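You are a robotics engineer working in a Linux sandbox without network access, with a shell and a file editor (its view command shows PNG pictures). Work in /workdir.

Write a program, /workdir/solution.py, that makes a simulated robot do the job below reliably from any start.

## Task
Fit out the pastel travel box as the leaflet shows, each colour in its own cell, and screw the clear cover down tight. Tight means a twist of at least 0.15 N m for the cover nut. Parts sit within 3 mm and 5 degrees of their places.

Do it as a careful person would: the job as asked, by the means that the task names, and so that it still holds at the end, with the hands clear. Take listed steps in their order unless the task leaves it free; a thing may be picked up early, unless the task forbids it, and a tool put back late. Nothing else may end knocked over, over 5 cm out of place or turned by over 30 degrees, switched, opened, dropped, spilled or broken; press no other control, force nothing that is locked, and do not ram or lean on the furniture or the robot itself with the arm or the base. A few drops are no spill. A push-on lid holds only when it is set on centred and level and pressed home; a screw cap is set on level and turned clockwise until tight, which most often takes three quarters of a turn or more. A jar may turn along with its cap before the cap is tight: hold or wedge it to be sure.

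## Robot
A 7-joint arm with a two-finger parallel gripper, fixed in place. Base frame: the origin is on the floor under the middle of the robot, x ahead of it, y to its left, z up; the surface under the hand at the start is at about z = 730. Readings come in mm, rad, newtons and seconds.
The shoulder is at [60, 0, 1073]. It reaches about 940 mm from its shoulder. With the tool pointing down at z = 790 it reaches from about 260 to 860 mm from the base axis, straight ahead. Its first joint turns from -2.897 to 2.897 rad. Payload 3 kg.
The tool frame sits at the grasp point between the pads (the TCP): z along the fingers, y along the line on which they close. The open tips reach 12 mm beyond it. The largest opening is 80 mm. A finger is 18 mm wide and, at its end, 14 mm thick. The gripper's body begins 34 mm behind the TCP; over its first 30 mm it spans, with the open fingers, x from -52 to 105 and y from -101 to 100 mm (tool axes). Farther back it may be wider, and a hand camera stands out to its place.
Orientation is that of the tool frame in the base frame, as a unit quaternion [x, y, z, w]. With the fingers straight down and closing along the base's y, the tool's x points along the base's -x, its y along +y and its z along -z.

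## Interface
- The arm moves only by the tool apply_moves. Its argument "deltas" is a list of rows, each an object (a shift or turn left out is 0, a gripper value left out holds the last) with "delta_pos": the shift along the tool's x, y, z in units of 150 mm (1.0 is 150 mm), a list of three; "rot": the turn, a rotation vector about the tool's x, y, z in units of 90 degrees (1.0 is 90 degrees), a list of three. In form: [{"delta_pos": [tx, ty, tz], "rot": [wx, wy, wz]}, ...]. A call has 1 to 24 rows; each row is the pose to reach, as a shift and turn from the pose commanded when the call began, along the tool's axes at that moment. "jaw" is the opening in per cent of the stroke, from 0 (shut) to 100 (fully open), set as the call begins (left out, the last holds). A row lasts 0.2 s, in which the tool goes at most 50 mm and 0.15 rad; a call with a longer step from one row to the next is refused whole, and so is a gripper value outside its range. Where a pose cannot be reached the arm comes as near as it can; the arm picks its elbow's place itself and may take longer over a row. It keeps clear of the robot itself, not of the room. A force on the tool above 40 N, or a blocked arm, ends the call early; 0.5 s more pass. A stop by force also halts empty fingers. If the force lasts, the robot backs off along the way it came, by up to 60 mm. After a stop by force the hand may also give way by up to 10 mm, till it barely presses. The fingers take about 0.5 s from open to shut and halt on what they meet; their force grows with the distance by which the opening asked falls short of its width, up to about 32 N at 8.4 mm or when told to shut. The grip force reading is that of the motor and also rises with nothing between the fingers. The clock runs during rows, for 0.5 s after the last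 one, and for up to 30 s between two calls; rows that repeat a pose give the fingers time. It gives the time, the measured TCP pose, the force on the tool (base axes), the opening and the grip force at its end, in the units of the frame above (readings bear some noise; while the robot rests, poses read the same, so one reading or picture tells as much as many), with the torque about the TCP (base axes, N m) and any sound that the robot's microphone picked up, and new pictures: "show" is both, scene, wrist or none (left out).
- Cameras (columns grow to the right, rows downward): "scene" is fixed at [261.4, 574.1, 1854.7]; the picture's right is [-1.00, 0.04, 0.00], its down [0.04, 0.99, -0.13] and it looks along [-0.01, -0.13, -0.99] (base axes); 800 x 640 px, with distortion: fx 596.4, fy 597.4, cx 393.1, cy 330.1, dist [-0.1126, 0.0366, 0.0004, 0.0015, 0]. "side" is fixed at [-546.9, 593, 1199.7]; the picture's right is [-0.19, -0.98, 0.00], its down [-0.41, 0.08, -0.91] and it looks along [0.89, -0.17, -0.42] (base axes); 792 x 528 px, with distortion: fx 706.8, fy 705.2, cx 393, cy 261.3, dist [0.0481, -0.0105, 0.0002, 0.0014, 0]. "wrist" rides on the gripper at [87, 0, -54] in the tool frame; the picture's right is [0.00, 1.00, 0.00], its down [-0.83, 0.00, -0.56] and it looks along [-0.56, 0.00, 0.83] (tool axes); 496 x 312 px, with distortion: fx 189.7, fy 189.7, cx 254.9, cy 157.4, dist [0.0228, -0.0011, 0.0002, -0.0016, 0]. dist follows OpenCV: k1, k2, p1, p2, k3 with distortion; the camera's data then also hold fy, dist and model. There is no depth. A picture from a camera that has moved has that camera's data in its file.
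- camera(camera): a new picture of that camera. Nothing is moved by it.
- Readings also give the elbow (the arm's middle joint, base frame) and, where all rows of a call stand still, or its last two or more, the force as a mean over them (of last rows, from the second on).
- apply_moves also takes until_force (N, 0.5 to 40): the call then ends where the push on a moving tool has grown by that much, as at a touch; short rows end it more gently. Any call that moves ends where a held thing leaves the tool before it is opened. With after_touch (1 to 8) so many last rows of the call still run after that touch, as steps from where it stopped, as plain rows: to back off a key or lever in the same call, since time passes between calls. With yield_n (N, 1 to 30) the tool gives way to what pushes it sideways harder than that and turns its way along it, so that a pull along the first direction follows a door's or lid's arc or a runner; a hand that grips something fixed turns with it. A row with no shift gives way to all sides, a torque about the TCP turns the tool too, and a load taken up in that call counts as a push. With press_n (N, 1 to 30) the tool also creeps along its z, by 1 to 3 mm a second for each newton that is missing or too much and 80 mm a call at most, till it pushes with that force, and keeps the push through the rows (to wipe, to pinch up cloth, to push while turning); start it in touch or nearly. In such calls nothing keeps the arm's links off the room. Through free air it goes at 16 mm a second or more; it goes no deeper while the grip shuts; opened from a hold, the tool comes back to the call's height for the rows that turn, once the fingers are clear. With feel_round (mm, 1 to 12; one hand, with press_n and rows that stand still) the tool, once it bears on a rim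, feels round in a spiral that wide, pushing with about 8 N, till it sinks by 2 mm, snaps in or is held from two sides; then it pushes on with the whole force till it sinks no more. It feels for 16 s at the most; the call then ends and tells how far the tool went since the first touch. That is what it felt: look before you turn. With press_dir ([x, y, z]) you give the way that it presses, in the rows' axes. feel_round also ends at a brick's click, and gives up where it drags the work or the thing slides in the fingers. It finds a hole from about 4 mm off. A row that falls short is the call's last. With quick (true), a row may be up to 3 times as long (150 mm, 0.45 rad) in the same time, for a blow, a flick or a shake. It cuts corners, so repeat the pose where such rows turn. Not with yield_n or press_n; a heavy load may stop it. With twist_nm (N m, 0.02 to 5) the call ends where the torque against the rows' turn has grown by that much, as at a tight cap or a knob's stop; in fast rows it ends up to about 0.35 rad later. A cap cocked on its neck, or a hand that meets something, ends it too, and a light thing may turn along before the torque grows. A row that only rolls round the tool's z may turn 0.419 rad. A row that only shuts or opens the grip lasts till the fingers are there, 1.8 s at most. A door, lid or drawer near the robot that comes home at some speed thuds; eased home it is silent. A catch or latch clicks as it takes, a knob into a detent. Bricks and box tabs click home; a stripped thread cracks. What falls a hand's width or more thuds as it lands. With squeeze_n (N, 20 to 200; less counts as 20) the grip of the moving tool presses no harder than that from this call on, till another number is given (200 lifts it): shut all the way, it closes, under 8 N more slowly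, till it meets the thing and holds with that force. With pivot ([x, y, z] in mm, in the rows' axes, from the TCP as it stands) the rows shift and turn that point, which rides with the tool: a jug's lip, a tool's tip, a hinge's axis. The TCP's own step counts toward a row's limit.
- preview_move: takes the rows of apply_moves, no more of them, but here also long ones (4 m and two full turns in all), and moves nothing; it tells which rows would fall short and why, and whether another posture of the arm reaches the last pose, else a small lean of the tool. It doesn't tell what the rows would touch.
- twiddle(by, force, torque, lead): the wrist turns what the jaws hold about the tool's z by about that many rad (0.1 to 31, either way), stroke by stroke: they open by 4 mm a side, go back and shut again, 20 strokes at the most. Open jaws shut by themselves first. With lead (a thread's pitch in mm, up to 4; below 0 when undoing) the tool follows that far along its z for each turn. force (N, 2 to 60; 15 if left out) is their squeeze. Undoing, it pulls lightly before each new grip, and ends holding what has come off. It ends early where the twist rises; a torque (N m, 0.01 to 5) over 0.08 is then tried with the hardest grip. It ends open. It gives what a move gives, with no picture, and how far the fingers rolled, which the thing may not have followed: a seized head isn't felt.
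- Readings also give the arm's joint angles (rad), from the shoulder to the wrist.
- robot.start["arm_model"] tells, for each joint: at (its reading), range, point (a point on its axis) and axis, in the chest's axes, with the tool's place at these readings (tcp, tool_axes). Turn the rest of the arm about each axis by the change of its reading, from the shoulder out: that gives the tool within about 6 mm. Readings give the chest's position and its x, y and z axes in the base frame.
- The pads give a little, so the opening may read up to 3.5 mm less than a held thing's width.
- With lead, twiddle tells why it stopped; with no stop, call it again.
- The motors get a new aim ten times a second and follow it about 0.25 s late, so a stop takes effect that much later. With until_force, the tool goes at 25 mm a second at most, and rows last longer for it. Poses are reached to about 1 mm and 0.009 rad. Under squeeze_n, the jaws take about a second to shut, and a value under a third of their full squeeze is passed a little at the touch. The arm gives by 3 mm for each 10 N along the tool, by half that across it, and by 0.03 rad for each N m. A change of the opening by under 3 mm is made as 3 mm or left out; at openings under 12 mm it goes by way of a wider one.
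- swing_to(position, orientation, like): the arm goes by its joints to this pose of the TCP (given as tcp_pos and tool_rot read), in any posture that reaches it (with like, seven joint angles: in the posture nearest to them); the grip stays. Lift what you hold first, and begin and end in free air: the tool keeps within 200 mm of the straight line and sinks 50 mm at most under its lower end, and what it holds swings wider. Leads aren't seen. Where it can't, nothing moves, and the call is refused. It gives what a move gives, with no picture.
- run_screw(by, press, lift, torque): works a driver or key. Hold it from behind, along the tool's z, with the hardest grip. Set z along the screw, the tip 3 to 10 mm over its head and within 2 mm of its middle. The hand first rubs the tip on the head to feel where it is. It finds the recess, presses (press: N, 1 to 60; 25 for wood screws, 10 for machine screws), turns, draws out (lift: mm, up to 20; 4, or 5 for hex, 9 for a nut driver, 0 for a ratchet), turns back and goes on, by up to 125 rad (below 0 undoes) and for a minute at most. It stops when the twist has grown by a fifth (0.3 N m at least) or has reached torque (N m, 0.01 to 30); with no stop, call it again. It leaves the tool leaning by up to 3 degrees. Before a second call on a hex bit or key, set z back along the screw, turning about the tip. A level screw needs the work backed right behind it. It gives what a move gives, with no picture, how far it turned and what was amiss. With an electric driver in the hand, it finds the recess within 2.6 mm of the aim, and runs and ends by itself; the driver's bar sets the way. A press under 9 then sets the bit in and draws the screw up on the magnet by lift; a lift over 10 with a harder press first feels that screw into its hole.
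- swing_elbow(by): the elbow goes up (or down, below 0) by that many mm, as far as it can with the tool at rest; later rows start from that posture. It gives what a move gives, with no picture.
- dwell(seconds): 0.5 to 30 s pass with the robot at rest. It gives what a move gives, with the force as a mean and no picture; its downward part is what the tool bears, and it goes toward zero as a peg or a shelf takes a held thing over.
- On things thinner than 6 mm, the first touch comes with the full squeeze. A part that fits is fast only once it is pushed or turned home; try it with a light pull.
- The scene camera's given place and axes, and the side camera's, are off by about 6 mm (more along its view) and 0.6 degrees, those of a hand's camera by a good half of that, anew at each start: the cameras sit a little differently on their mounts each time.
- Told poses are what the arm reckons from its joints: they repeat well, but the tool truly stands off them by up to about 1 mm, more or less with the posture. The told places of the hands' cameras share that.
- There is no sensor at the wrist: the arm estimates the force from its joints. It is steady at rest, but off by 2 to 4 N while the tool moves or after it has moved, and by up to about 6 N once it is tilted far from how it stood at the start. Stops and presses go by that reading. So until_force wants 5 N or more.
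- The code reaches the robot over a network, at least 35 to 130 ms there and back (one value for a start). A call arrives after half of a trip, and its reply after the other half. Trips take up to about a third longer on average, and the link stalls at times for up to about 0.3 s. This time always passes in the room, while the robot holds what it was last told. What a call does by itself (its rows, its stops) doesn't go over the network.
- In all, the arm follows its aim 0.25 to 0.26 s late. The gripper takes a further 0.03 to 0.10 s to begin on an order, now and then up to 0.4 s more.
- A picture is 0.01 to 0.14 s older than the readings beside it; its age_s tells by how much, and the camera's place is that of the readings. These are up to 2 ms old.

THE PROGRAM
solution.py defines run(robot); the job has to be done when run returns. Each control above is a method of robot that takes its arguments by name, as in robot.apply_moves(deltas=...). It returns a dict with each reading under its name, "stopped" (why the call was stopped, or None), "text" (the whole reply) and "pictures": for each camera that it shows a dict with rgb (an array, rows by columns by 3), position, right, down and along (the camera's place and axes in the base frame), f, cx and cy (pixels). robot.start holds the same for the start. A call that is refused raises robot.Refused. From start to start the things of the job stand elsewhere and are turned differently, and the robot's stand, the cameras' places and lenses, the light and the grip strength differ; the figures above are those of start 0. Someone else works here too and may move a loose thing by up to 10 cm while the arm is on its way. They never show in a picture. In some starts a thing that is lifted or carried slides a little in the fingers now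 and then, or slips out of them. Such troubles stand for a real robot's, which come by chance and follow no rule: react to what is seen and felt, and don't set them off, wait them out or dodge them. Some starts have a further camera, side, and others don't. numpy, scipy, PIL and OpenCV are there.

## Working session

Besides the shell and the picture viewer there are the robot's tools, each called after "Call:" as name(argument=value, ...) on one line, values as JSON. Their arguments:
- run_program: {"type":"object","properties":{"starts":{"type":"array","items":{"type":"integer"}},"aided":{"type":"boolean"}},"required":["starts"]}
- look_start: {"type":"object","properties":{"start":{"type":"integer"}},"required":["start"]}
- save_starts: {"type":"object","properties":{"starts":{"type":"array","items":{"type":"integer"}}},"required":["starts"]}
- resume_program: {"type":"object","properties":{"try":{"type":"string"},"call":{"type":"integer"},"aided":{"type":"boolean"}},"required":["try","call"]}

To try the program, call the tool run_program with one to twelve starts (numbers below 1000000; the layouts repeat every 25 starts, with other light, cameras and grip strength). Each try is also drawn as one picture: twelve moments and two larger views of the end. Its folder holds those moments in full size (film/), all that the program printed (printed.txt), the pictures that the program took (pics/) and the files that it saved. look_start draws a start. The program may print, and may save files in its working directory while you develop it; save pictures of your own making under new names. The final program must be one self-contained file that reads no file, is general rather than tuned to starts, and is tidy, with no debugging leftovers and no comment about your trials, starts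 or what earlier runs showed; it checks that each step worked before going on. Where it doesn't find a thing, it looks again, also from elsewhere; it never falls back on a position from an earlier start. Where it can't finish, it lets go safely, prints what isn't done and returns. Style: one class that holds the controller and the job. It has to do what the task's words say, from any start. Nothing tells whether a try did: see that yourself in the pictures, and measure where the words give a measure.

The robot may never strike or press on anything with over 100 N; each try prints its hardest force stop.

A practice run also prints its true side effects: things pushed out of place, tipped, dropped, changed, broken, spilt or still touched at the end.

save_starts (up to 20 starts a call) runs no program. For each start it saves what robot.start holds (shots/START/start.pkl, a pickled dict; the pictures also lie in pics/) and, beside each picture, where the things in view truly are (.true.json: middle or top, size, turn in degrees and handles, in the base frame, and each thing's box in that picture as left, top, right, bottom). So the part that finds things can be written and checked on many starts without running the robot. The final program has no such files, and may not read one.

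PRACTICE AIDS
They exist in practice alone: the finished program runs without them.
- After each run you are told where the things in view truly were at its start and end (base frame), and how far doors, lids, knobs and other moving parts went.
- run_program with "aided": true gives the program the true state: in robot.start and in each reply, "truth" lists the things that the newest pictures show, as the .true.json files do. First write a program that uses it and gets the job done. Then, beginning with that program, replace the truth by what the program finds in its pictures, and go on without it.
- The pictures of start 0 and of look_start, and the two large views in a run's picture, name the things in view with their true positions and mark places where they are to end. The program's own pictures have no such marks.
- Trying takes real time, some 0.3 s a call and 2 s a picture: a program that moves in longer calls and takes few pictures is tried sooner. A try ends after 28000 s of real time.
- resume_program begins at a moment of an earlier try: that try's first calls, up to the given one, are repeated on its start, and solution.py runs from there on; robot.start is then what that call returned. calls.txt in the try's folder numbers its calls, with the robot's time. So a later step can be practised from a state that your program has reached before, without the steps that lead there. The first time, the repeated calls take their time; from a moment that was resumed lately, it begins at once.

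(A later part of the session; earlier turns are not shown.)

```bash
cd /workdir && cat > dev/d.sh <<'E'
#!/bin/bash
# d.sh run [from-pattern] [lines]
grep -v '^.\{12\}     [a-z]' /workdir/runs/$1/dbg.txt | sed 's/stopped in row \([0-9]*\): the force on the tool changed.*/row \1/' | cut -c1-150 | awk -v p="$2" 'f||$0~p{f=1;print}' | head -${3:-60}
E
chmod +x dev/d.sh; dev/d.sh 020_start0 "== 0" 112 | cut -c12-; echo; dev/d.sh 020_start0 "== 17" 100
```

```text
  == 0 short divider real 63
    no grasp [-116.8 133.8 8.4 | 0.0 p0.0 r0.1] 6.6
    no grasp [-56.8 133.8 8.4 | 0.0 p0.0 r0.1] 2.9
    no grasp [-176.8 133.8 8.4 | 0.0 p0.0 r0.1] 2.8
    no grasp [-16.8 133.8 8.4 | 0.0 p0.0 r0.1] 3.3
    shove [-35.8 132.8 21.1 | -90.0 p-5.0 r0.0] [-108.   -0.    0.]
    locate [30] [-216.4 133.9 8.0 | 0.1 p-0.0 r0.0] 0.54
    locate [30, 31] [-215.7 133.5 8.7 | 0.0 p0.0 r0.0] 0.6
    take [-258.5 133.9 20.9 | 0.1 p10.0 r-0.0] gap 3.5 cost 2.3 direct True t 2.6 w 3.4 [38.8 -0.0 20.5 | 0.0 p10.0 r-0.0]
    box [32] [-0.2 -0.2 0.0 | 0.0 p0.0 r0.0] 0.6
    grip 32 [39.3 0.5 20.0 | 0.2 p9.5 r0.1] 0.6 1.3
    box [33] [-0.1 -0.1 0.0 | -0.0 p0.0 r0.0] 0.59
    grip 33 [40.5 0.8 19.4 | 0.3 p9.6 r0.1] 0.58 1.4
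    goal [-63.4 43.1 29.4 | -89.8 p9.6 r-0.0] off [5.1 -0.4 -24.4 | -0.1 p0.1 r-0.0]
    STOP [-63.2 42.8 49.6 | -89.7 p9.5 r-0.0] F [ 0.6 -1.3 -1.4] w 3.4 row 3
    STOP [-63.1 43.2 29.3 | -89.5 p9.8 r-0.1] F [-1.1 -0.9 -0.6] w 3.4 row 6
    STOP [-63.8 41.1 36.9 | -90.0 p0.2 r0.2] F [-0.2  0.6  0.1] w 0.0 row 7
    proud -0.1
    STOP [-63.8 -41.5 36.8 | -90.0 p0.2 r0.2] F [-0.6 -0.1  2. ] w 0.0 row 7
    proud -0.2
    box [34] [-0.1 1.4 0.0 | 0.0 p0.0 r0.0] 0.65
    inspect 34 [-0.5 -0.5 0.0 | -0.1 p0.0 r0.0] 0.68
  == 1 short divider real 127
    locate [35] [103.9 118.1 8.0 | -0.1 p0.0 r0.0] 0.56
    locate [35, 36] [104.4 117.7 8.3 | -0.3 p-0.0 r0.1] 0.5
    take [93.9 111.0 21.9 | -0.1 p0.0 r-18.0] gap 2.6 cost 3.8 direct True t 6.2 w 2.7 [9.4 -0.0 15.1 | 0.0 p0.0 r-0.0]
    box [37] [-0.1 -0.0 0.0 | 0.0 p0.0 r0.0] 0.66
    grip 37 [9.5 0.1 13.2 | 0.1 p-1.3 r-0.0] 0.6 3.3
    box [38] [0.2 -0.0 0.0 | 0.0 p0.0 r0.0] 0.6
    grip 38 [9.6 0.1 12.2 | 0.1 p1.1 r-0.0] 0.63 3.5
    box [39] [-0.0 -0.0 0.0 | -0.0 p0.0 r0.0] 0.61
    grip 39 [9.9 -0.1 11.9 | 0.1 p1.4 r-0.0] 0.62 0.7
    goal [0.1 -10.1 28.6 | 90.1 p1.4 r0.0] off [0.3 0.6 -25.0 | -0.1 p-0.1 r0.2]
    STOP [0.6 -10.0 31.1 | 90.0 p1.2 r-0.1] F [-0.3  0.1  0.6] w 2.7 row 8
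    STOP [-0.5 41.3 37.1 | 90.1 p0.1 r0.0] F [-1.3  0.1  0.5] w 0.0 row 7
    proud 0.1
    STOP [-0.3 -41.7 37.0 | 90.1 p0.1 r0.0] F [ 0.1 -0.1  1.7] w 0.0 row 7
    proud 0.0
    box [40] [-0.0 -0.2 0.0 | -0.0 p0.0 r0.0] 0.63
    inspect 40 [0.3 -0.4 -0.0 | 0.0 p-0.0 r0.0] 0.69
  == 2 short divider real 166
    locate [41] [-431.6 102.1 6.7 | 171.2 p-6.8 r-2.9] 0.55
    locate [41, 42] [-431.3 102.0 6.8 | 170.8 p-7.1 r-2.6] 0.56
    take [-418.4 98.5 19.3 | -8.8 p6.8 r-5.9] gap 5.2 cost 0.6 direct True t 0.0 w 3.4 [-15.5 0.0 11.3 | 180.0 p0.0 r0.0]
    box [43] [0.3 0.4 0.0 | 0.0 p0.0 r0.0] 0.7
    grip 43 [-14.6 0.2 11.3 | -179.9 p-0.2 r-0.0] 0.53 1.1
    box [44] [0.0 -0.2 0.0 | -0.1 p0.0 r0.0] 0.63
    grip 44 [-14.6 -0.0 11.4 | -179.8 p-0.2 r-0.0] 0.58 0.2
    goal [64.0 -14.5 28.5 | -89.8 p0.2 r-0.0] off [-0.3 -0.2 -25.2 | 0.1 p0.3 r-0.1]
    STOP [63.8 -14.0 27.4 | -89.9 p-0.2 r0.2] F [ 0.2 -0.8  1. ] w 3.4 row 8
    STOP [64.1 41.6 37.0 | -89.9 p0.1 r0.1] F [-0.9 -0.5  0.7] w 0.0 row 7
    proud 0.0
    STOP [64.2 -41.3 36.8 | -89.9 p0.1 r0.1] F [0.6 0.3 1.2] w 0.0 row 7
    proud -0.2
    box [45] [-0.7 0.4 0.0 | 0.1 p0.0 r0.0] 0.63
    inspect 45 [-0.6 -0.2 0.0 | -0.1 p0.0 r0.0] 0.69
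  == 3 long divider real 188
    locate [46] [-1.0 -119.5 8.0 | -0.1 p0.0 r0.0] 0.59
    locate [46, 47] [-0.1 -119.5 8.2 | -0.2 p-0.1 r0.0] 0.62
    take [45.0 -119.7 19.0 | -0.1 p0.0 r-0.0] gap 7.0 cost 0.1 direct True t 0.0 w 3.4 [-46.2 0.0 10.5 | 0.0 p0.0 r-0.0]
    box [48] [0.4 -0.3 0.0 | -0.1 p0.0 r0.0] 0.59
    grip 48 [-45.9 0.6 8.9 | 0.4 p0.4 r0.1] 0.52 2.4
    box [49] [0.1 -0.1 0.0 | 0.0 p0.0 r0.0] 0.55
    grip 49 [-45.7 0.5 7.7 | 0.3 p1.0 r0.1] 0.52 2.8
    box [50] [-0.1 -0.3 0.0 | 0.0 p0.0 r0.0] 0.53
    grip 50 [-45.9 0.8 7.1 | 0.4 p0.9 r0.1] 0.54 0.8
    goal [45.8 20.1 24.9 | 0.4 p0.9 r-0.1] off [0.5 -0.2 -24.9 | 0.0 p0.0 r0.0]
    STOP [45.9 20.1 26.5 | 0.3 p0.5 r-0.1] F [ 0.1 -0.4  0.8] w 3.4 row 8
    STOP [91.1 19.2 36.9 | 0.3 p-0.0 r-0.1] F [ 0.4 -0.1 -0.8] w 0.0 row 7
    proud -0.1
    STOP [-90.9 19.2 36.9 | 0.0 p-0.0 r-0.1] F [ 0.2 -0.8  1. ] w 0.0 row 7
    proud -0.1
    box [51] [-0.1 0.2 0.0 | 0.1 p0.0 r0.0] 0.56
    inspect 51 [0.2 0.1 0.0 | -0.0 p0.0 r0.0] 0.7
  == 4 long divider real 207
    locate [52] [-0.6 -155.5 8.0 | -0.1 p-0.0 r0.0] 0.64
    locate [52, 53] [-0.0 -155.7 8.3 | -0.2 p-0.1 r-0.0] 0.62
    take [45.4 -155.6 19.0 | -0.1 p-0.0 r-0.0] gap 7.0 cost 0.1 direct True t 0.0 w 3.4 [-46.4 0.0 10.9 | 0.0 p0.0 r-0.0]
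    box [54] [0.3 1.0 0.0 | -0.1 p0.0 r0.0] 0.59
    grip 54 [-46.0 0.4 15.0 | 0.2 p-4.0 r0.0] 0.44 13.2
    box [55] [0.0 -1.1 0.0 | -0.0 p0.0 r0.0] 0.61
    grip 55 [-46.1 0.8 12.6 | 0.3 p-1.6 r0.0] 0.51 7.8
    box [56] [0.1 0.3 0.0 | 0.0 p0.0 r0.0] 0.53
    grip 56 [-45.7 0.7 10.4 | 0.2 p0.3 r0.0] 0.51 6.5
    box [57] [-0.3 0.1 0.0 | 0.0 p0.0 r0.0] 0.55
    grip 57 [-46.2 0.7 9.6 | 0.2 p0.3 r0.0] 0.5 1.1
    goal [46.1 -18.1 26.8 | 0.2 p0.3 r-0.0] off [0.5 -0.3 -24.4 | -0.1 p0.1 r0.1]
    STOP [46.3 -18.0 27.1 | 0.3 p0.2 r-0.1] F [ 0.4 -1.1  1.4] w 3.4 row 8
    STOP [90.8 -19.1 36.9 | -0.1 p0.2 r-0.1] F [ 0.  -1.3  0.9] w 0.0 row 7
    proud -0.1
    STOP [-91.0 -18.8 36.9 | -0.1 p0.1 r-0.0] F [ 0.  -0.6  0.4] w 0.0 row 7
    proud -0.1
    box [58] [-0.2 -0.2 0.0 | 0.1 p0.0 r0.0] 0.62
    inspect 58 [0.0 0.5 0.0 | -0.0 p0.0 r-0.0] 0.7
  == 5 yellow real 227
    locate [59] [-293.0 -20.8 9.5 | -0.8 p0.0 r0.0] 0.8
    locate [59, 60] [-293.0 -20.7 9.7 | -1.1 p-0.0 r0.0] 0.67
    take [-293.0 -20.8 24.0 | -0.8 p0.0 r-0.0] gap 12.0 cost 0.0 direct True t 0.0 w 18.2 [0.2 -0.0 14.2 | 0.0 p0.0 r-0.0]
    box [61] [0.7 0.1 0.0 | -0.0 p0.0 r0.0] 0.49
    grip 61 [1.6 0.7 14.0 | 0.1 p-2.9 r0.1] 0.6 2.5
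    box [62] [-0.2 -0.4 0.0 | 0.0 p0.0 r0.0] 0.57
    grip 62 [1.7 0.8 13.2 | 0.1 p-3.8 r0.1] 0.65 1.2
    goal [-96.8 38.8 43.8 | 0.1 p-3.8 r-0.1] off [-1.3 0.0 -13.9 | 0.1 p-0.2 r-0.2]
    box [63] [-0.0 0.6 0.0 | 0.0 p0.0 r0.0] 0.52
    inspect 63 [-1.9 -0.4 -0.1 | -0.4 p-0.0 r-0.0] 0.53
  == 6 orange real 239
    locate [64] [-326.2 -152.5 9.6 | 102.4 p-0.0 r-0.0] 0.78
    locate [64, 65] [-326.1 -152.5 9.6 | 102.4 p0.0 r-0.0] 0.69
    take [-326.2 -152.5 24.1 | -77.6 p0.0 r-0.0] gap 12.1 cost 0.0 direct True t 0.0 w 18.2 [0.3 -0.0 14.6 | 180.0 p0.0 r0.0]
    box [66] [-0.4 0.0 0.0 | 0.1 p0.0 r0.0] 0.55
    grip 66 [1.1 -0.4 12.9 | 180.0 p3.5 r0.0] 0.62 3.5
    box [67] [-0.1 -0.2 0.0 | -0.1 p0.0 r0.0] 0.51

 451  593.9  == 17 cover real 406
 453  595.9    locate [125] [283.0 -0.3 2.7 | 89.9 p0.2 r0.0] 0.7
 455  597.6    locate [125, 126] [283.1 -0.6 2.5 | 89.9 p0.2 r0.1] 0.67
 459  602.8    take [283.0 -0.3 21.7 | -8.1 p-0.0 r-0.2] gap 9.7 cost 0.1 direct True t 0.0 w 21.7 [0.6 -0.0 19.5 | -98.0 p-0.0 r0.0]
 461  606.6    box [127] [-0.2 0.1 0.0 | 0.0 p0.0 r0.0] 0.59
 461  606.6    grip 127 [-0.5 0.1 24.4 | -98.0 p0.1 r-1.4] 0.59 6.8
 463  607.8    box [128] [-0.0 -0.2 0.0 | 0.1 p0.0 r0.0] 0.59
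 463  607.8    grip 128 [-1.2 0.3 24.8 | -97.9 p0.1 r-2.6] 0.6 2.0
 464  608.7    goal [-0.1 0.1 56.8 | 82.1 p2.5 r-0.4] off [1.4 -1.0 -23.6 | 0.2 p0.2 r-0.0]
 465  609.9    STOP [-0.3 0.8 76.6 | 81.9 p2.3 r-0.4] F [ 0.8 -0.2 -2.7] w 21.7 row 3
 467  616.5    STOP [-0.1 0.5 68.2 | 82.3 p2.7 r0.2] F [ 0.5  0.2 -3.4] w 21.7 row 4
 469  622.8    STOP [-0.1 0.8 67.7 | 81.8 p2.6 r-0.1] F [ 0.1 -0.7 -1.5] w 21.7 row 3
 471  629.6    STOP [-0.1 0.5 56.9 | 82.2 p2.5 r-0.7] F [ 0.5 -0.1 -1.4] w 21.7 row 3
 475  633.6    box [129] [0.2 1.8 0.0 | 0.3 p0.0 r0.0] 0.53
 475  633.6    inspect 129 [-0.7 -0.2 0.2 | 0.2 p-0.1 r0.0] 0.68
 475  633.6  == 18 nut real 445
 478  640.8    locate [130] [409.2 -18.9 6.9 | 0.0 p-0.0 r0.0] 0.74
 480  642.3    locate [130, 131] [409.2 -18.8 7.4 | 0.0 p0.0 r0.0] 0.7
 484  647.7    take [409.2 -18.9 15.2 | -110.0 p-0.0 r0.0] gap 3.2 cost 0.0 direct True t 0.1 w 24.7 [0.3 0.0 7.8 | -110.0 p-0.0 r0.0]
 486  650.0    box [132] [-0.2 -0.0 0.0 | 0.3 p0.0 r0.0] 0.59
 486  650.0    grip 132 [0.6 0.3 7.1 | -110.0 p0.6 r1.6] 0.63 1.3
 488  651.3    box [133] [0.1 -0.2 0.0 | -0.1 p0.0 r0.0] 0.56
 488  651.3    grip 133 [0.4 0.5 6.9 | -110.0 p0.6 r1.5] 0.61 0.4
 489  652.2    goal [144.5 0.3 47.9 | -80.0 p-1.6 r-0.0] off [-0.6 -0.3 -19.8 | -0.0 p0.2 r-0.1]
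 490  653.8    STOP [144.5 0.1 54.7 | -80.0 p-1.8 r-0.0] F [ 0.2 -0.5  1.3] w 24.7 row 5
 494  657.7    box [134] [0.4 0.5 0.0 | -0.1 p0.0 r0.0] 0.59
 497  720.3    note [144.7 -1.3 52.3 | 115.9 p0.6 r-0.1] F [ 0.1 -0.5  0.4] w 37.2   18.151
 501  728.4    settle [144.3 3.7 96.0 | -103.5 p0.0 r0.0] [ 1.2 -0.9 11.9] [ -0.6   0.3 164.5] [ 0.5  0.4  0.   2.2 -0.   0.5 -0. ]
 502  728.4    box [135] [0.0 0.0 0.0 | -0.0 p0.0 r0.0] 0.16
 502  728.4    TROUBLE the box is not where it was
 502  728.4  == recover
 542  770.9  survey 1 to pic 154
 542  770.9  == 18 nut real 560
 544  779.5    locate [155] [416.5 48.4 9.5 | -0.0 p1.6 r3.2] 0.62
 546  781.0    locate [155, 156] [416.4 48.3 9.1 | 0.2 p0.8 r-0.4] 0.6
 548  782.5    locate [155, 157] [416.2 48.0 9.7 | 0.3 p0.6 r-0.5] 0.61
 552  787.9    take [416.3 48.3 17.4 | -99.8 p0.3 r-0.9] gap 4.8 cost 0.0 direct True t 0.0 w 24.7 [0.7 0.0 8.6 | -100.0 p-0.0 r0.0]
 554  790.4    box [158] [-0.3 0.0 0.0 | -0.1 p0.0 r0.0] 0.46
 554  790.4    grip 158 [-0.8 0.5 10.0 | -100.0 p0.3 r1.6] 0.65 2.6
 556  791.7    box [159] [-0.2 -0.2 0.0 | -0.0 p0.0 r0.0] 0.36
 556  791.7    grip 159 [-1.0 0.7 10.0 | -100.0 p0.3 r1.2] 0.63 0.3
 557  792.6    goal [145.0 -0.9 51.0 | -70.0 p-1.2 r-0.1] off [-0.2 -0.4 -20.5 | -0.1 p0.1 r0.2]
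 558  793.7    STOP [145.7 -1.1 68.6 | -69.9 p-1.3 r-0.3] F [-1.4  0.3 -0.5] w 24.7 row 3
 560  799.9    STOP [145.6 -0.4 68.5 | -69.9 p-1.4 r-0.2] F [ 0.2  0.6 -1. ] w 24.7 row 2
 562  806.1    STOP [145.6 -1.0 68.5 | -69.9 p-1.4 r-0.2] F [-0.4  0.1 -0.2] w 24.7 row 2
 564  812.2    STOP [145.5 -1.5 68.8 | -69.9 p-1.3 r-0.3] F [0.4 0.  2.1] w 24.7 row 2
 566  818.4    STOP [146.0 -1.7 68.4 | -70.0 p-1.3 r-0.3] F [ 1.  -1.4  0.8] w 24.7 row 2
 568  824.6    STOP [146.0 -1.9 68.3 | -70.0 p-1.3 r-0.3] F [ 1.6 -0.2  0.8] w 24.7 row 2
 569  826.4    TROUBLE the nut does not go in
 569  826.4  == recover
 570  827.8  set down [162.2 -10.0 7.0 | 88.0 p0.0 r0.0]
 572  832.0  settle [163.5 -9.6 57.0 | -12.0 p-1.2 r-0.1] [ 0.   0.6 -9.3] [-0.   0.1  0.2] [ 0.5  0.5  0.   2.2  0.   0.5 -1.7]
 574  834.4  STOP [204.5 0.5 17.9 | -10.1 p-1.1 r0.2] F [ 0.7  0.8 -0.3] w 24.7 row 5
 616  882.8  survey 1 to pic 178
 616  882.8  == 18 nut real 666
 618  888.6    locate [179] [161.6 -9.9 7.3 | 0.0 p-0.0 r0.0] 0.51
 620  889.9    locate [179, 180] [161.3 -9.7 7.6 | 0.0 p-0.0 r-0.0] 0.6
 624  895.2    take [161.6 -9.9 15.6 | -40.0 p-0.0 r0.0] gap 3.6 cost 0.0 direct True t 0.0 w 23.2 [-0.0 0.0 8.0 | -40.0 p-0.0 r-0.0]
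 626  896.6    box [181] [0.0 0.1 0.0 | 0.0 p0.0 r0.0] 0.62
 626  896.6    grip 181 [0.3 0.5 7.3 | -40.0 p-1.2 r1.0] 0.56 1.4
 628  897.9    box [182] [-0.4 0.1 0.0 | -0.1 p0.0 r0.0] 0.52
 628  897.9    grip 182 [0.4 0.6 7.1 | -40.0 p-1.3 r1.1] 0.56 0.3
 629  898.7    goal [144.2 0.6 48.1 | -40.0 p-1.7 r0.0] off [-0.3 -0.6 -19.9 | -0.1 p-0.2 r0.2]
 630  899.8    STOP [144.7 0.9 66.6 | -39.9 p-1.5 r-0.1] F [-0.4 -0.3  1.5] w 23.2 row 2
 632  906.0    STOP [144.9 1.0 66.5 | -39.9 p-1.4 r0.0] F [-0.6  1.1 -1.5] w 23.2 row 2
 634  912.2    STOP [144.5 1.0 66.5 | -39.9 p-1.4 r0.0] F [-0.2 -0.1 -0.1] w 23.2 row 2
 636  918.4    STOP [144.9 1.0 66.4 | -39.9 p-1.4 r0.0] F [-1.1 -0.   0.2] w 23.2 row 2
 638  924.5    STOP [144.7 1.1 66.3 | -39.9 p-1.4 r-0.1] F [ 0.3 -1.2 -1. ] w 23.2 row 2
 640  930.7    STOP [144.4 0.5 66.3 | -39.9 p-1.4 r0.0] F [-0.3 -1.5  1.8] w 23.2 row 2
 641  932.5    TROUBLE the nut does not go in
```

```bash
cd /workdir && ls && wc -l src/*.py dev/*.py && cat src/a_geometry.py src/b_constants.py
```

```text
dev
main.py
pics
runs
shots
solution.py
src
start0
  169 src/a_geometry.py
   97 src/b_constants.py
  164 src/c_motion.py
  156 src/d_vision.py
   92 src/e_box.py
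  146 src/f_parts.py
  214 src/g_hands.py
  152 src/h_job.py
   26 dev/base.py
   26 dev/cam.py
   46 dev/core.py
    4 dev/ed.py
   38 dev/geo.py
   23 dev/geo2.py
   77 dev/log.py
    8 dev/o25.py
   39 dev/off.py
   10 dev/s0.py
    4 dev/sh.py
   15 dev/sheet.py
    9 dev/t_box.py
   14 dev/t_cand.py
   16 dev/t_det.py
   15 dev/t_dim.py
   17 dev/t_map.py
    6 dev/t_p0.py
   14 dev/x1.py
   14 dev/x2.py
   22 dev/x3.py
   10 dev/x4.py
   14 dev/x5.py
   10 dev/x6.py
   16 dev/x7.py
    6 dev/x8.py
 1689 total
"""Fit out the pastel travel box and screw its clear cover down.

Lengths are in mm and angles in degrees. Poses are 4 x 4 matrices in the base frame.
The box's own frame has its origin under the middle of the body, x along it and the handle at -y.
The bench's frame lies on the middle of the mat, with the leaflet at +y.
A solid is a pair of a pose and half sizes.
"""
from itertools import product
from types import SimpleNamespace

import cv2
import numpy as np
from numpy.linalg import inv, norm
from scipy.ndimage import maximum_filter
from scipy.optimize import linear_sum_assignment
from scipy.spatial.transform import Rotation

UP = np.array([0.0, 0.0, 1.0])
CORNERS = np.array(list(product((-1, 1), repeat=3)), float)
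CELL = 2  # mm per pixel of a plan


def shift(x=0.0, y=0.0, z=0.0):
    pose = np.eye(4)
    pose[:3, 3] = x, y, z
    return pose


def spin(vector):
    """The pose that turns by a rotation vector given in degrees."""
    pose = np.eye(4)
    pose[:3, :3] = cv2.Rodrigues(np.radians(np.asarray(vector, float)))[0]
    return pose


def turn(axis, angle):
    return spin(np.eye(3)["xyz".index(axis)] * angle)


def nudge(step):
    return shift(*step[:3]) @ spin(step[3:6])


def rotation_of(pose):
    return Rotation.from_matrix(pose[:3, :3]).as_rotvec(degrees=True)


def carry(pose, points):
    return np.asarray(points, float) @ pose[:3, :3].T + pose[:3, 3]


def unit(vectors):
    return vectors / (norm(vectors, axis=-1, keepdims=True) + 1e-12)


def wrap(angle, period=360):
    return (angle + period / 2) % period - period / 2


def azimuth(vector):
    return np.degrees(np.arctan2(vector[1], vector[0]))


def angle_between(a, b):
    return np.degrees(np.arctan2(norm(np.cross(a, b)), np.dot(a, b)))


def swing(a, b):
    """The shortest rotation vector that takes direction a to direction b."""
    return unit(np.cross(a, b)) * angle_between(a, b)


def uprighting(pose):
    """The quarter turns about a pose's x that bring its z nearest to upright."""
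    return turn("x", 90 * round(np.arctan2(-pose[2, 1], pose[2, 2]) / (np.pi / 2)))


def block(xs, ys, zs, pose=np.eye(4)):
    bounds = np.array([xs, ys, zs], float)
    return pose @ shift(*bounds.mean(1)), np.ptp(bounds, axis=1) / 2


def moved(pose, solids):
    return [(pose @ place, half) for place, half in solids]


def gaps(first, second):
    """For each pair of solids, their widest separation along any axis; below 0 they overlap."""
    (pose_a, half_a), (pose_b, half_b) = ([np.array(column) for column in zip(*s)] for s in (first, second))
    axes_a, axes_b = np.broadcast_arrays(pose_a[:, None, :3, :3].swapaxes(2, 3),
                                         pose_b[None, :, :3, :3].swapaxes(2, 3))
    crossed = np.cross(axes_a[:, :, :, None], axes_b[:, :, None]).reshape(len(first), len(second), 9, 3)
    axes = np.concatenate([axes_a, axes_b, unit(crossed + 1e-6 * UP)], 2)
    apart = abs(axes @ (pose_a[:, None, :3, 3:] - pose_b[None, :, :3, 3:]))
    apart -= abs(axes @ axes_a.swapaxes(2, 3)) @ half_a[:, None, :, None]
    apart -= abs(axes @ axes_b.swapaxes(2, 3)) @ half_b[None, :, :, None]
    return apart.max((2, 3))


def hidden(eye, points, solids):
    """Which points lie behind or inside one of the solids, seen from the eye."""
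    blocked = np.zeros(points.shape[:-1], bool)
    for pose, half in solids:
        origin = (eye - pose[:3, 3]) @ pose[:3, :3]
        slope = 1 / ((points - eye) @ pose[:3, :3] + 1e-9)
        middle, extent = -origin * slope, (half - 0.3) * abs(slope)
        enter, leave = (middle - extent).max(-1), (middle + extent).min(-1)
        blocked |= (enter < leave) & (enter < 1) & (leave > 0)
    return blocked


def taps(image, yaw, xs, ys):
    """Copies of a plan, each shifted to bring one point of a turned grid onto the origin."""
    points = np.rint(carry(turn("z", yaw), [(x, y, 0) for x in xs for y in ys])[:, :2] / CELL).astype(int)
    rim = abs(points).max()
    padded, (height, width) = np.pad(image, rim), image.shape
    return np.array([padded[y:y + height, x:x + width] for x, y in points + rim])


def rectangle(half_x, half_y):
    return [(half_x, -half_y), (half_x, half_y), (-half_x, half_y), (-half_x, -half_y)]


def circle(radius, sides=24):
    angles = np.arange(sides) * 2 * np.pi / sides
    return radius * np.c_[np.cos(angles), np.sin(angles)]


def prism(outline, low, high, cap, pose=np.eye(4)):
    """Samples along the convex edges of a prism with an anticlockwise outline.

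    Each holds a point, the edge's direction, the vectors across its two faces and their normals.
    Short edges are sampled more densely, so that they count too.
    """
    def steps(length):
        count = max(1, round(np.sqrt(length * 2.5) - 1))
        return (np.arange(count) + 0.5) / count * length

    corners, rise, samples = np.c_[outline, np.zeros(len(outline))], UP * (high - low), []
    for before, here, after in zip(np.roll(corners, 1, 0), corners, np.roll(corners, -1, 0)):
        arriving, leaving = unit(here - before), unit(after - here)
        out = np.cross(leaving, UP)
        for step in steps(norm(after - here)):
            samples.append([here + leaving * step + UP * high, leaving, -out * cap, -rise, UP, out])
            samples.append([here + leaving * step + UP * low, leaving, -out * cap, rise, -UP, out])
        if np.cross(arriving, leaving)[2] > 0:
            samples += [[here + UP * (low + step), UP, before - here, after - here, np.cross(arriving, UP), out]
                        for step in steps(high - low)]
    samples = np.array(samples) @ pose[:3, :3].T
    samples[:, 0] += pose[:3, 3]
    return samples


def marking(outline, pose):
    """Samples along the border of a flat shape."""
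    samples = prism(outline, 0, 0, 100, pose)
    samples = samples[samples[:, 4] @ pose[:3, 2] > 0.5]
    samples[:, 5] = -samples[:, 4]
    return samples


def notched(half_x, half_y, places, depth):
    """One long side of an outline, from -x to +x, with notches 5 mm wide."""
    side = [(-half_x, half_y)]
    for x in places:
        side += [(x - 2.5, half_y), (x - 2.5, half_y + depth), (x + 2.5, half_y + depth), (x + 2.5, half_y)]
    return side + [(half_x, half_y)]


def outward(limit, step):
    return [0] + [sign * value for value in range(step, limit + 1, step) for sign in (1, -1)]


def holding(top, depths, sides, offsets=(0,), rolls=(0,), pitch=30):
    """The ways to pinch a thing from above, each with its cost, the plainest first.

    A side is a yaw, the width across it and a cost. The first depth and offset are the best.
    """
    return sorted((cost + 0.4 * (depths[0] - depth) + 0.02 * abs(offset - offsets[0]) + 0.06 * np.hypot(roll, tilt),
                   yaw, width, offset, top - depth, roll, tilt)
                  for depth, (yaw, width, cost), offset, roll, tilt
                  in product(depths, sides, offsets, rolls, outward(pitch, 10)))


DOWN = turn("x", 180)
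TIP = 12
TABLE_Z, MAT_X, MAT_STEP = 730, 420, 8.3
FLOOR, DIVIDER_TOP, RIM, STUD_X = 9, 25, 30, 144
SHORT_SLOTS, LONG_SLOTS = (-64, 0, 64), (19, -19)
# In the leaflet's order; log ratios of red to green, of green to blue, and of brightness to the ground's.
SHADES = dict(yellow=(0.12, 1.3, 0.55), orange=(0.55, 0.96, 0.55), red=(1.21, 0.04, 0.42), pink=(0.39, -0.21, 0.55),
              green=(-0.7, 0.79, 0.2), teal=(-1.27, -0.04, 0.18), blue=(-0.52, -0.75, 0.3), purple=(0.55, -0.9, 0.2),
              white=(0, -0.03, 0.55), grey=(0, -0.09, 0.08), brown=(0.37, 0.27, -0.1), black=(0, -0.1, -0.8))

WARM, BRIGHT = np.array([1.0, 0.0, -1.0]), np.ones(3)
WELL = notched(126, 55, SHORT_SLOTS, 5) + [(y, -x) for x, y in notched(55, 126, (-19, 19), 5)[1:-1]]
WELL += [(-x, -y) for x, y in WELL]
BOX = SimpleNamespace(
    tone=WARM,
    edges=np.concatenate([prism(rectangle(160, 67), 0, RIM, 12), prism(WELL, FLOOR, RIM, 12)]),
    solids=[block((-160, 160), (-67, 67), (0, FLOOR)),
            block((-160, 160), (55, 67), (0, RIM)), block((-160, 160), (-67, -55), (0, RIM)),
            block((126, 160), (-67, 67), (0, RIM)), block((-160, -126), (-67, 67), (0, RIM)),
            block((141, 147), (-3, 3), (RIM, 50)), block((-147, -141), (-3, 3), (RIM, 50)),
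            block((-52, 52), (-88, -67), (8, 22))])
BOARD = shift(-21, 152.4, 6) @ turn("x", 60) @ shift(0, 150, 0)
LEAFLET = SimpleNamespace(
    tone=BRIGHT,
    edges=marking(rectangle(211.5, 150), BOARD),
    solids=[block((-212, 212), (-152, 152), (-6, 0), BOARD), block((-170, 130), (163, 323), (0, 12))])
MAT = SimpleNamespace(
    tone=None,
    edges=prism(rectangle(MAT_X, 275), -MAT_STEP, 0, 100, shift(y=75)),
    solids=[block((-MAT_X, MAT_X), (-200, 350), (-50, 0)), block((-900, 900), (-400, 600), (-50, -MAT_STEP))])
HOLDERS = [block((x - 7, x + 7), (y - 11, y + 11), (0, 6))
           for x, y in [*product((-246, -155, -94, -3, 59, 150), [118]), *product((-101, 101), (-119, -155))]]

# entry: how far over its place a part is clear of the box; slack: how high it may stop and still be in.
DIVIDER = dict(tone=WARM, levels=[9], rise=4, rests=[turn("x", angle) for angle in (0, 90, -90)],
               symmetry=180, entry=29, slack=2.5, lean=22, opening=14)
FACES = [(0, 4, 0), (180, 4, 0)]
SHORT = SimpleNamespace(
    name="short divider", half=np.array([59, 2, 8]), yaw_step=4, **DIVIDER,
    holds=holding(8, (9, 7, 5), FACES, outward(45, 5), outward(27, 3), 20),
    edges=prism([(-59, -8), (59, -8)] + notched(59, 8, (-19, 19), -8)[::-1], -2, 2, 16, turn("x", 90)))
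LONG = SimpleNamespace(
    name="long divider", half=np.array([130, 2, 8]), yaw_step=2, **DIVIDER,
    holds=holding(8, (9, 7, 5), FACES, (46, 38, 30, 20, 0, -30, 80, -80), outward(27, 3), 20),
    edges=prism(notched(130, -8, SHORT_SLOTS, 8) + [(130, 8), (-130, 8)], -2, 2, 16, turn("x", 90)))
FLAT_HOLDS = holding(2, [3], [(0, 16, 0), (180, 16, 0)], outward(40, 10), pitch=20)
PASTEL = SimpleNamespace(
    name="pastel", half=np.array([25, 9.5, 9.5]), tone=None, levels=[17, 9], rise=8, yaw_step=10,
    rests=[turn("x", 22), turn("x", -22), turn("y", 12), turn("y", -12)], symmetry=180, entry=30, lean=22, opening=28,
    holds=holding(9.5, (7, 5, 3), [(0, 19, 0), (180, 19, 0), (90, 50, 1), (270, 50, 1)], outward(8, 8), outward(12, 6)),
    edges=prism(rectangle(24.4, 8.9), -8.9, 8.9, 18))
NUT = SimpleNamespace(
    name="nut", half=np.array([12.2, 12.2, 7]), tone=None, levels=[9], rise=4, yaw_step=180,
    rests=[turn("z", yaw) @ turn("y", 55) for yaw in range(0, 360, 45)], symmetry=30, entry=24, slack=9, lean=12, opening=36,
    holds=holding(6.3, (10, 7), [(yaw, 24.5, 0) for yaw in range(0, 360, 10)], pitch=60),
    edges=np.concatenate([prism(circle(12.1), -3, 6.3, 20), marking(circle(3.4, 12), shift(z=6.3))]))
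KNOB = prism(circle(10.4), 11, 21.8, 20)
COVER = SimpleNamespace(
    name="cover", half=np.array([160, 67, 2]), tone=None, levels=[4], rise=2, yaw_step=2,
    rests=[], symmetry=180, entry=28, slack=2.5, lean=12, opening=36,
    holds=holding(22, [15], [(yaw, 21, abs(yaw % 180 - 82) / 20) for yaw in range(7, 360, 15)], pitch=20),
    edges=np.concatenate([KNOB[KNOB[:, 0, 2] > 11.1]] + [marking(circle(radius, 14), shift(x, 0, 2))
                                                        for x in (-STUD_X, STUD_X) for radius in (3.3, 7)]))
KINDS = (LONG, SHORT, COVER, PASTEL, NUT)
for _kind in KINDS:
    _kind.solids = [(np.eye(4), _kind.half)] + [block((-11, 11), (-11, 11), (2, 24))] * (_kind is COVER)


def leaflet_steps():
    """The parts in the leaflet's order, each with its place in the box."""
    steps = [(SHORT, None, shift(x, 0, FLOOR + 8) @ turn("z", 90)) for x in SHORT_SLOTS]
    steps += [(LONG, None, shift(0, y, FLOOR + 8)) for y in LONG_SLOTS]
    steps += [(PASTEL, colour, shift(x, y, FLOOR + 9.5))
              for colour, (y, x) in zip(SHADES, product((38, 0, -38), (-96, -32, 32, 96)))]
    steps += [(COVER, None, shift(z=RIM + 2))] + [(NUT, None, shift(x, 0, RIM + 11)) for x in (STUD_X, -STUD_X)]
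    return [SimpleNamespace(kind=kind, colour=colour, place=place, done=False) for kind, colour, place in steps]


class Trouble(Exception):
    """A step did not work."""
```

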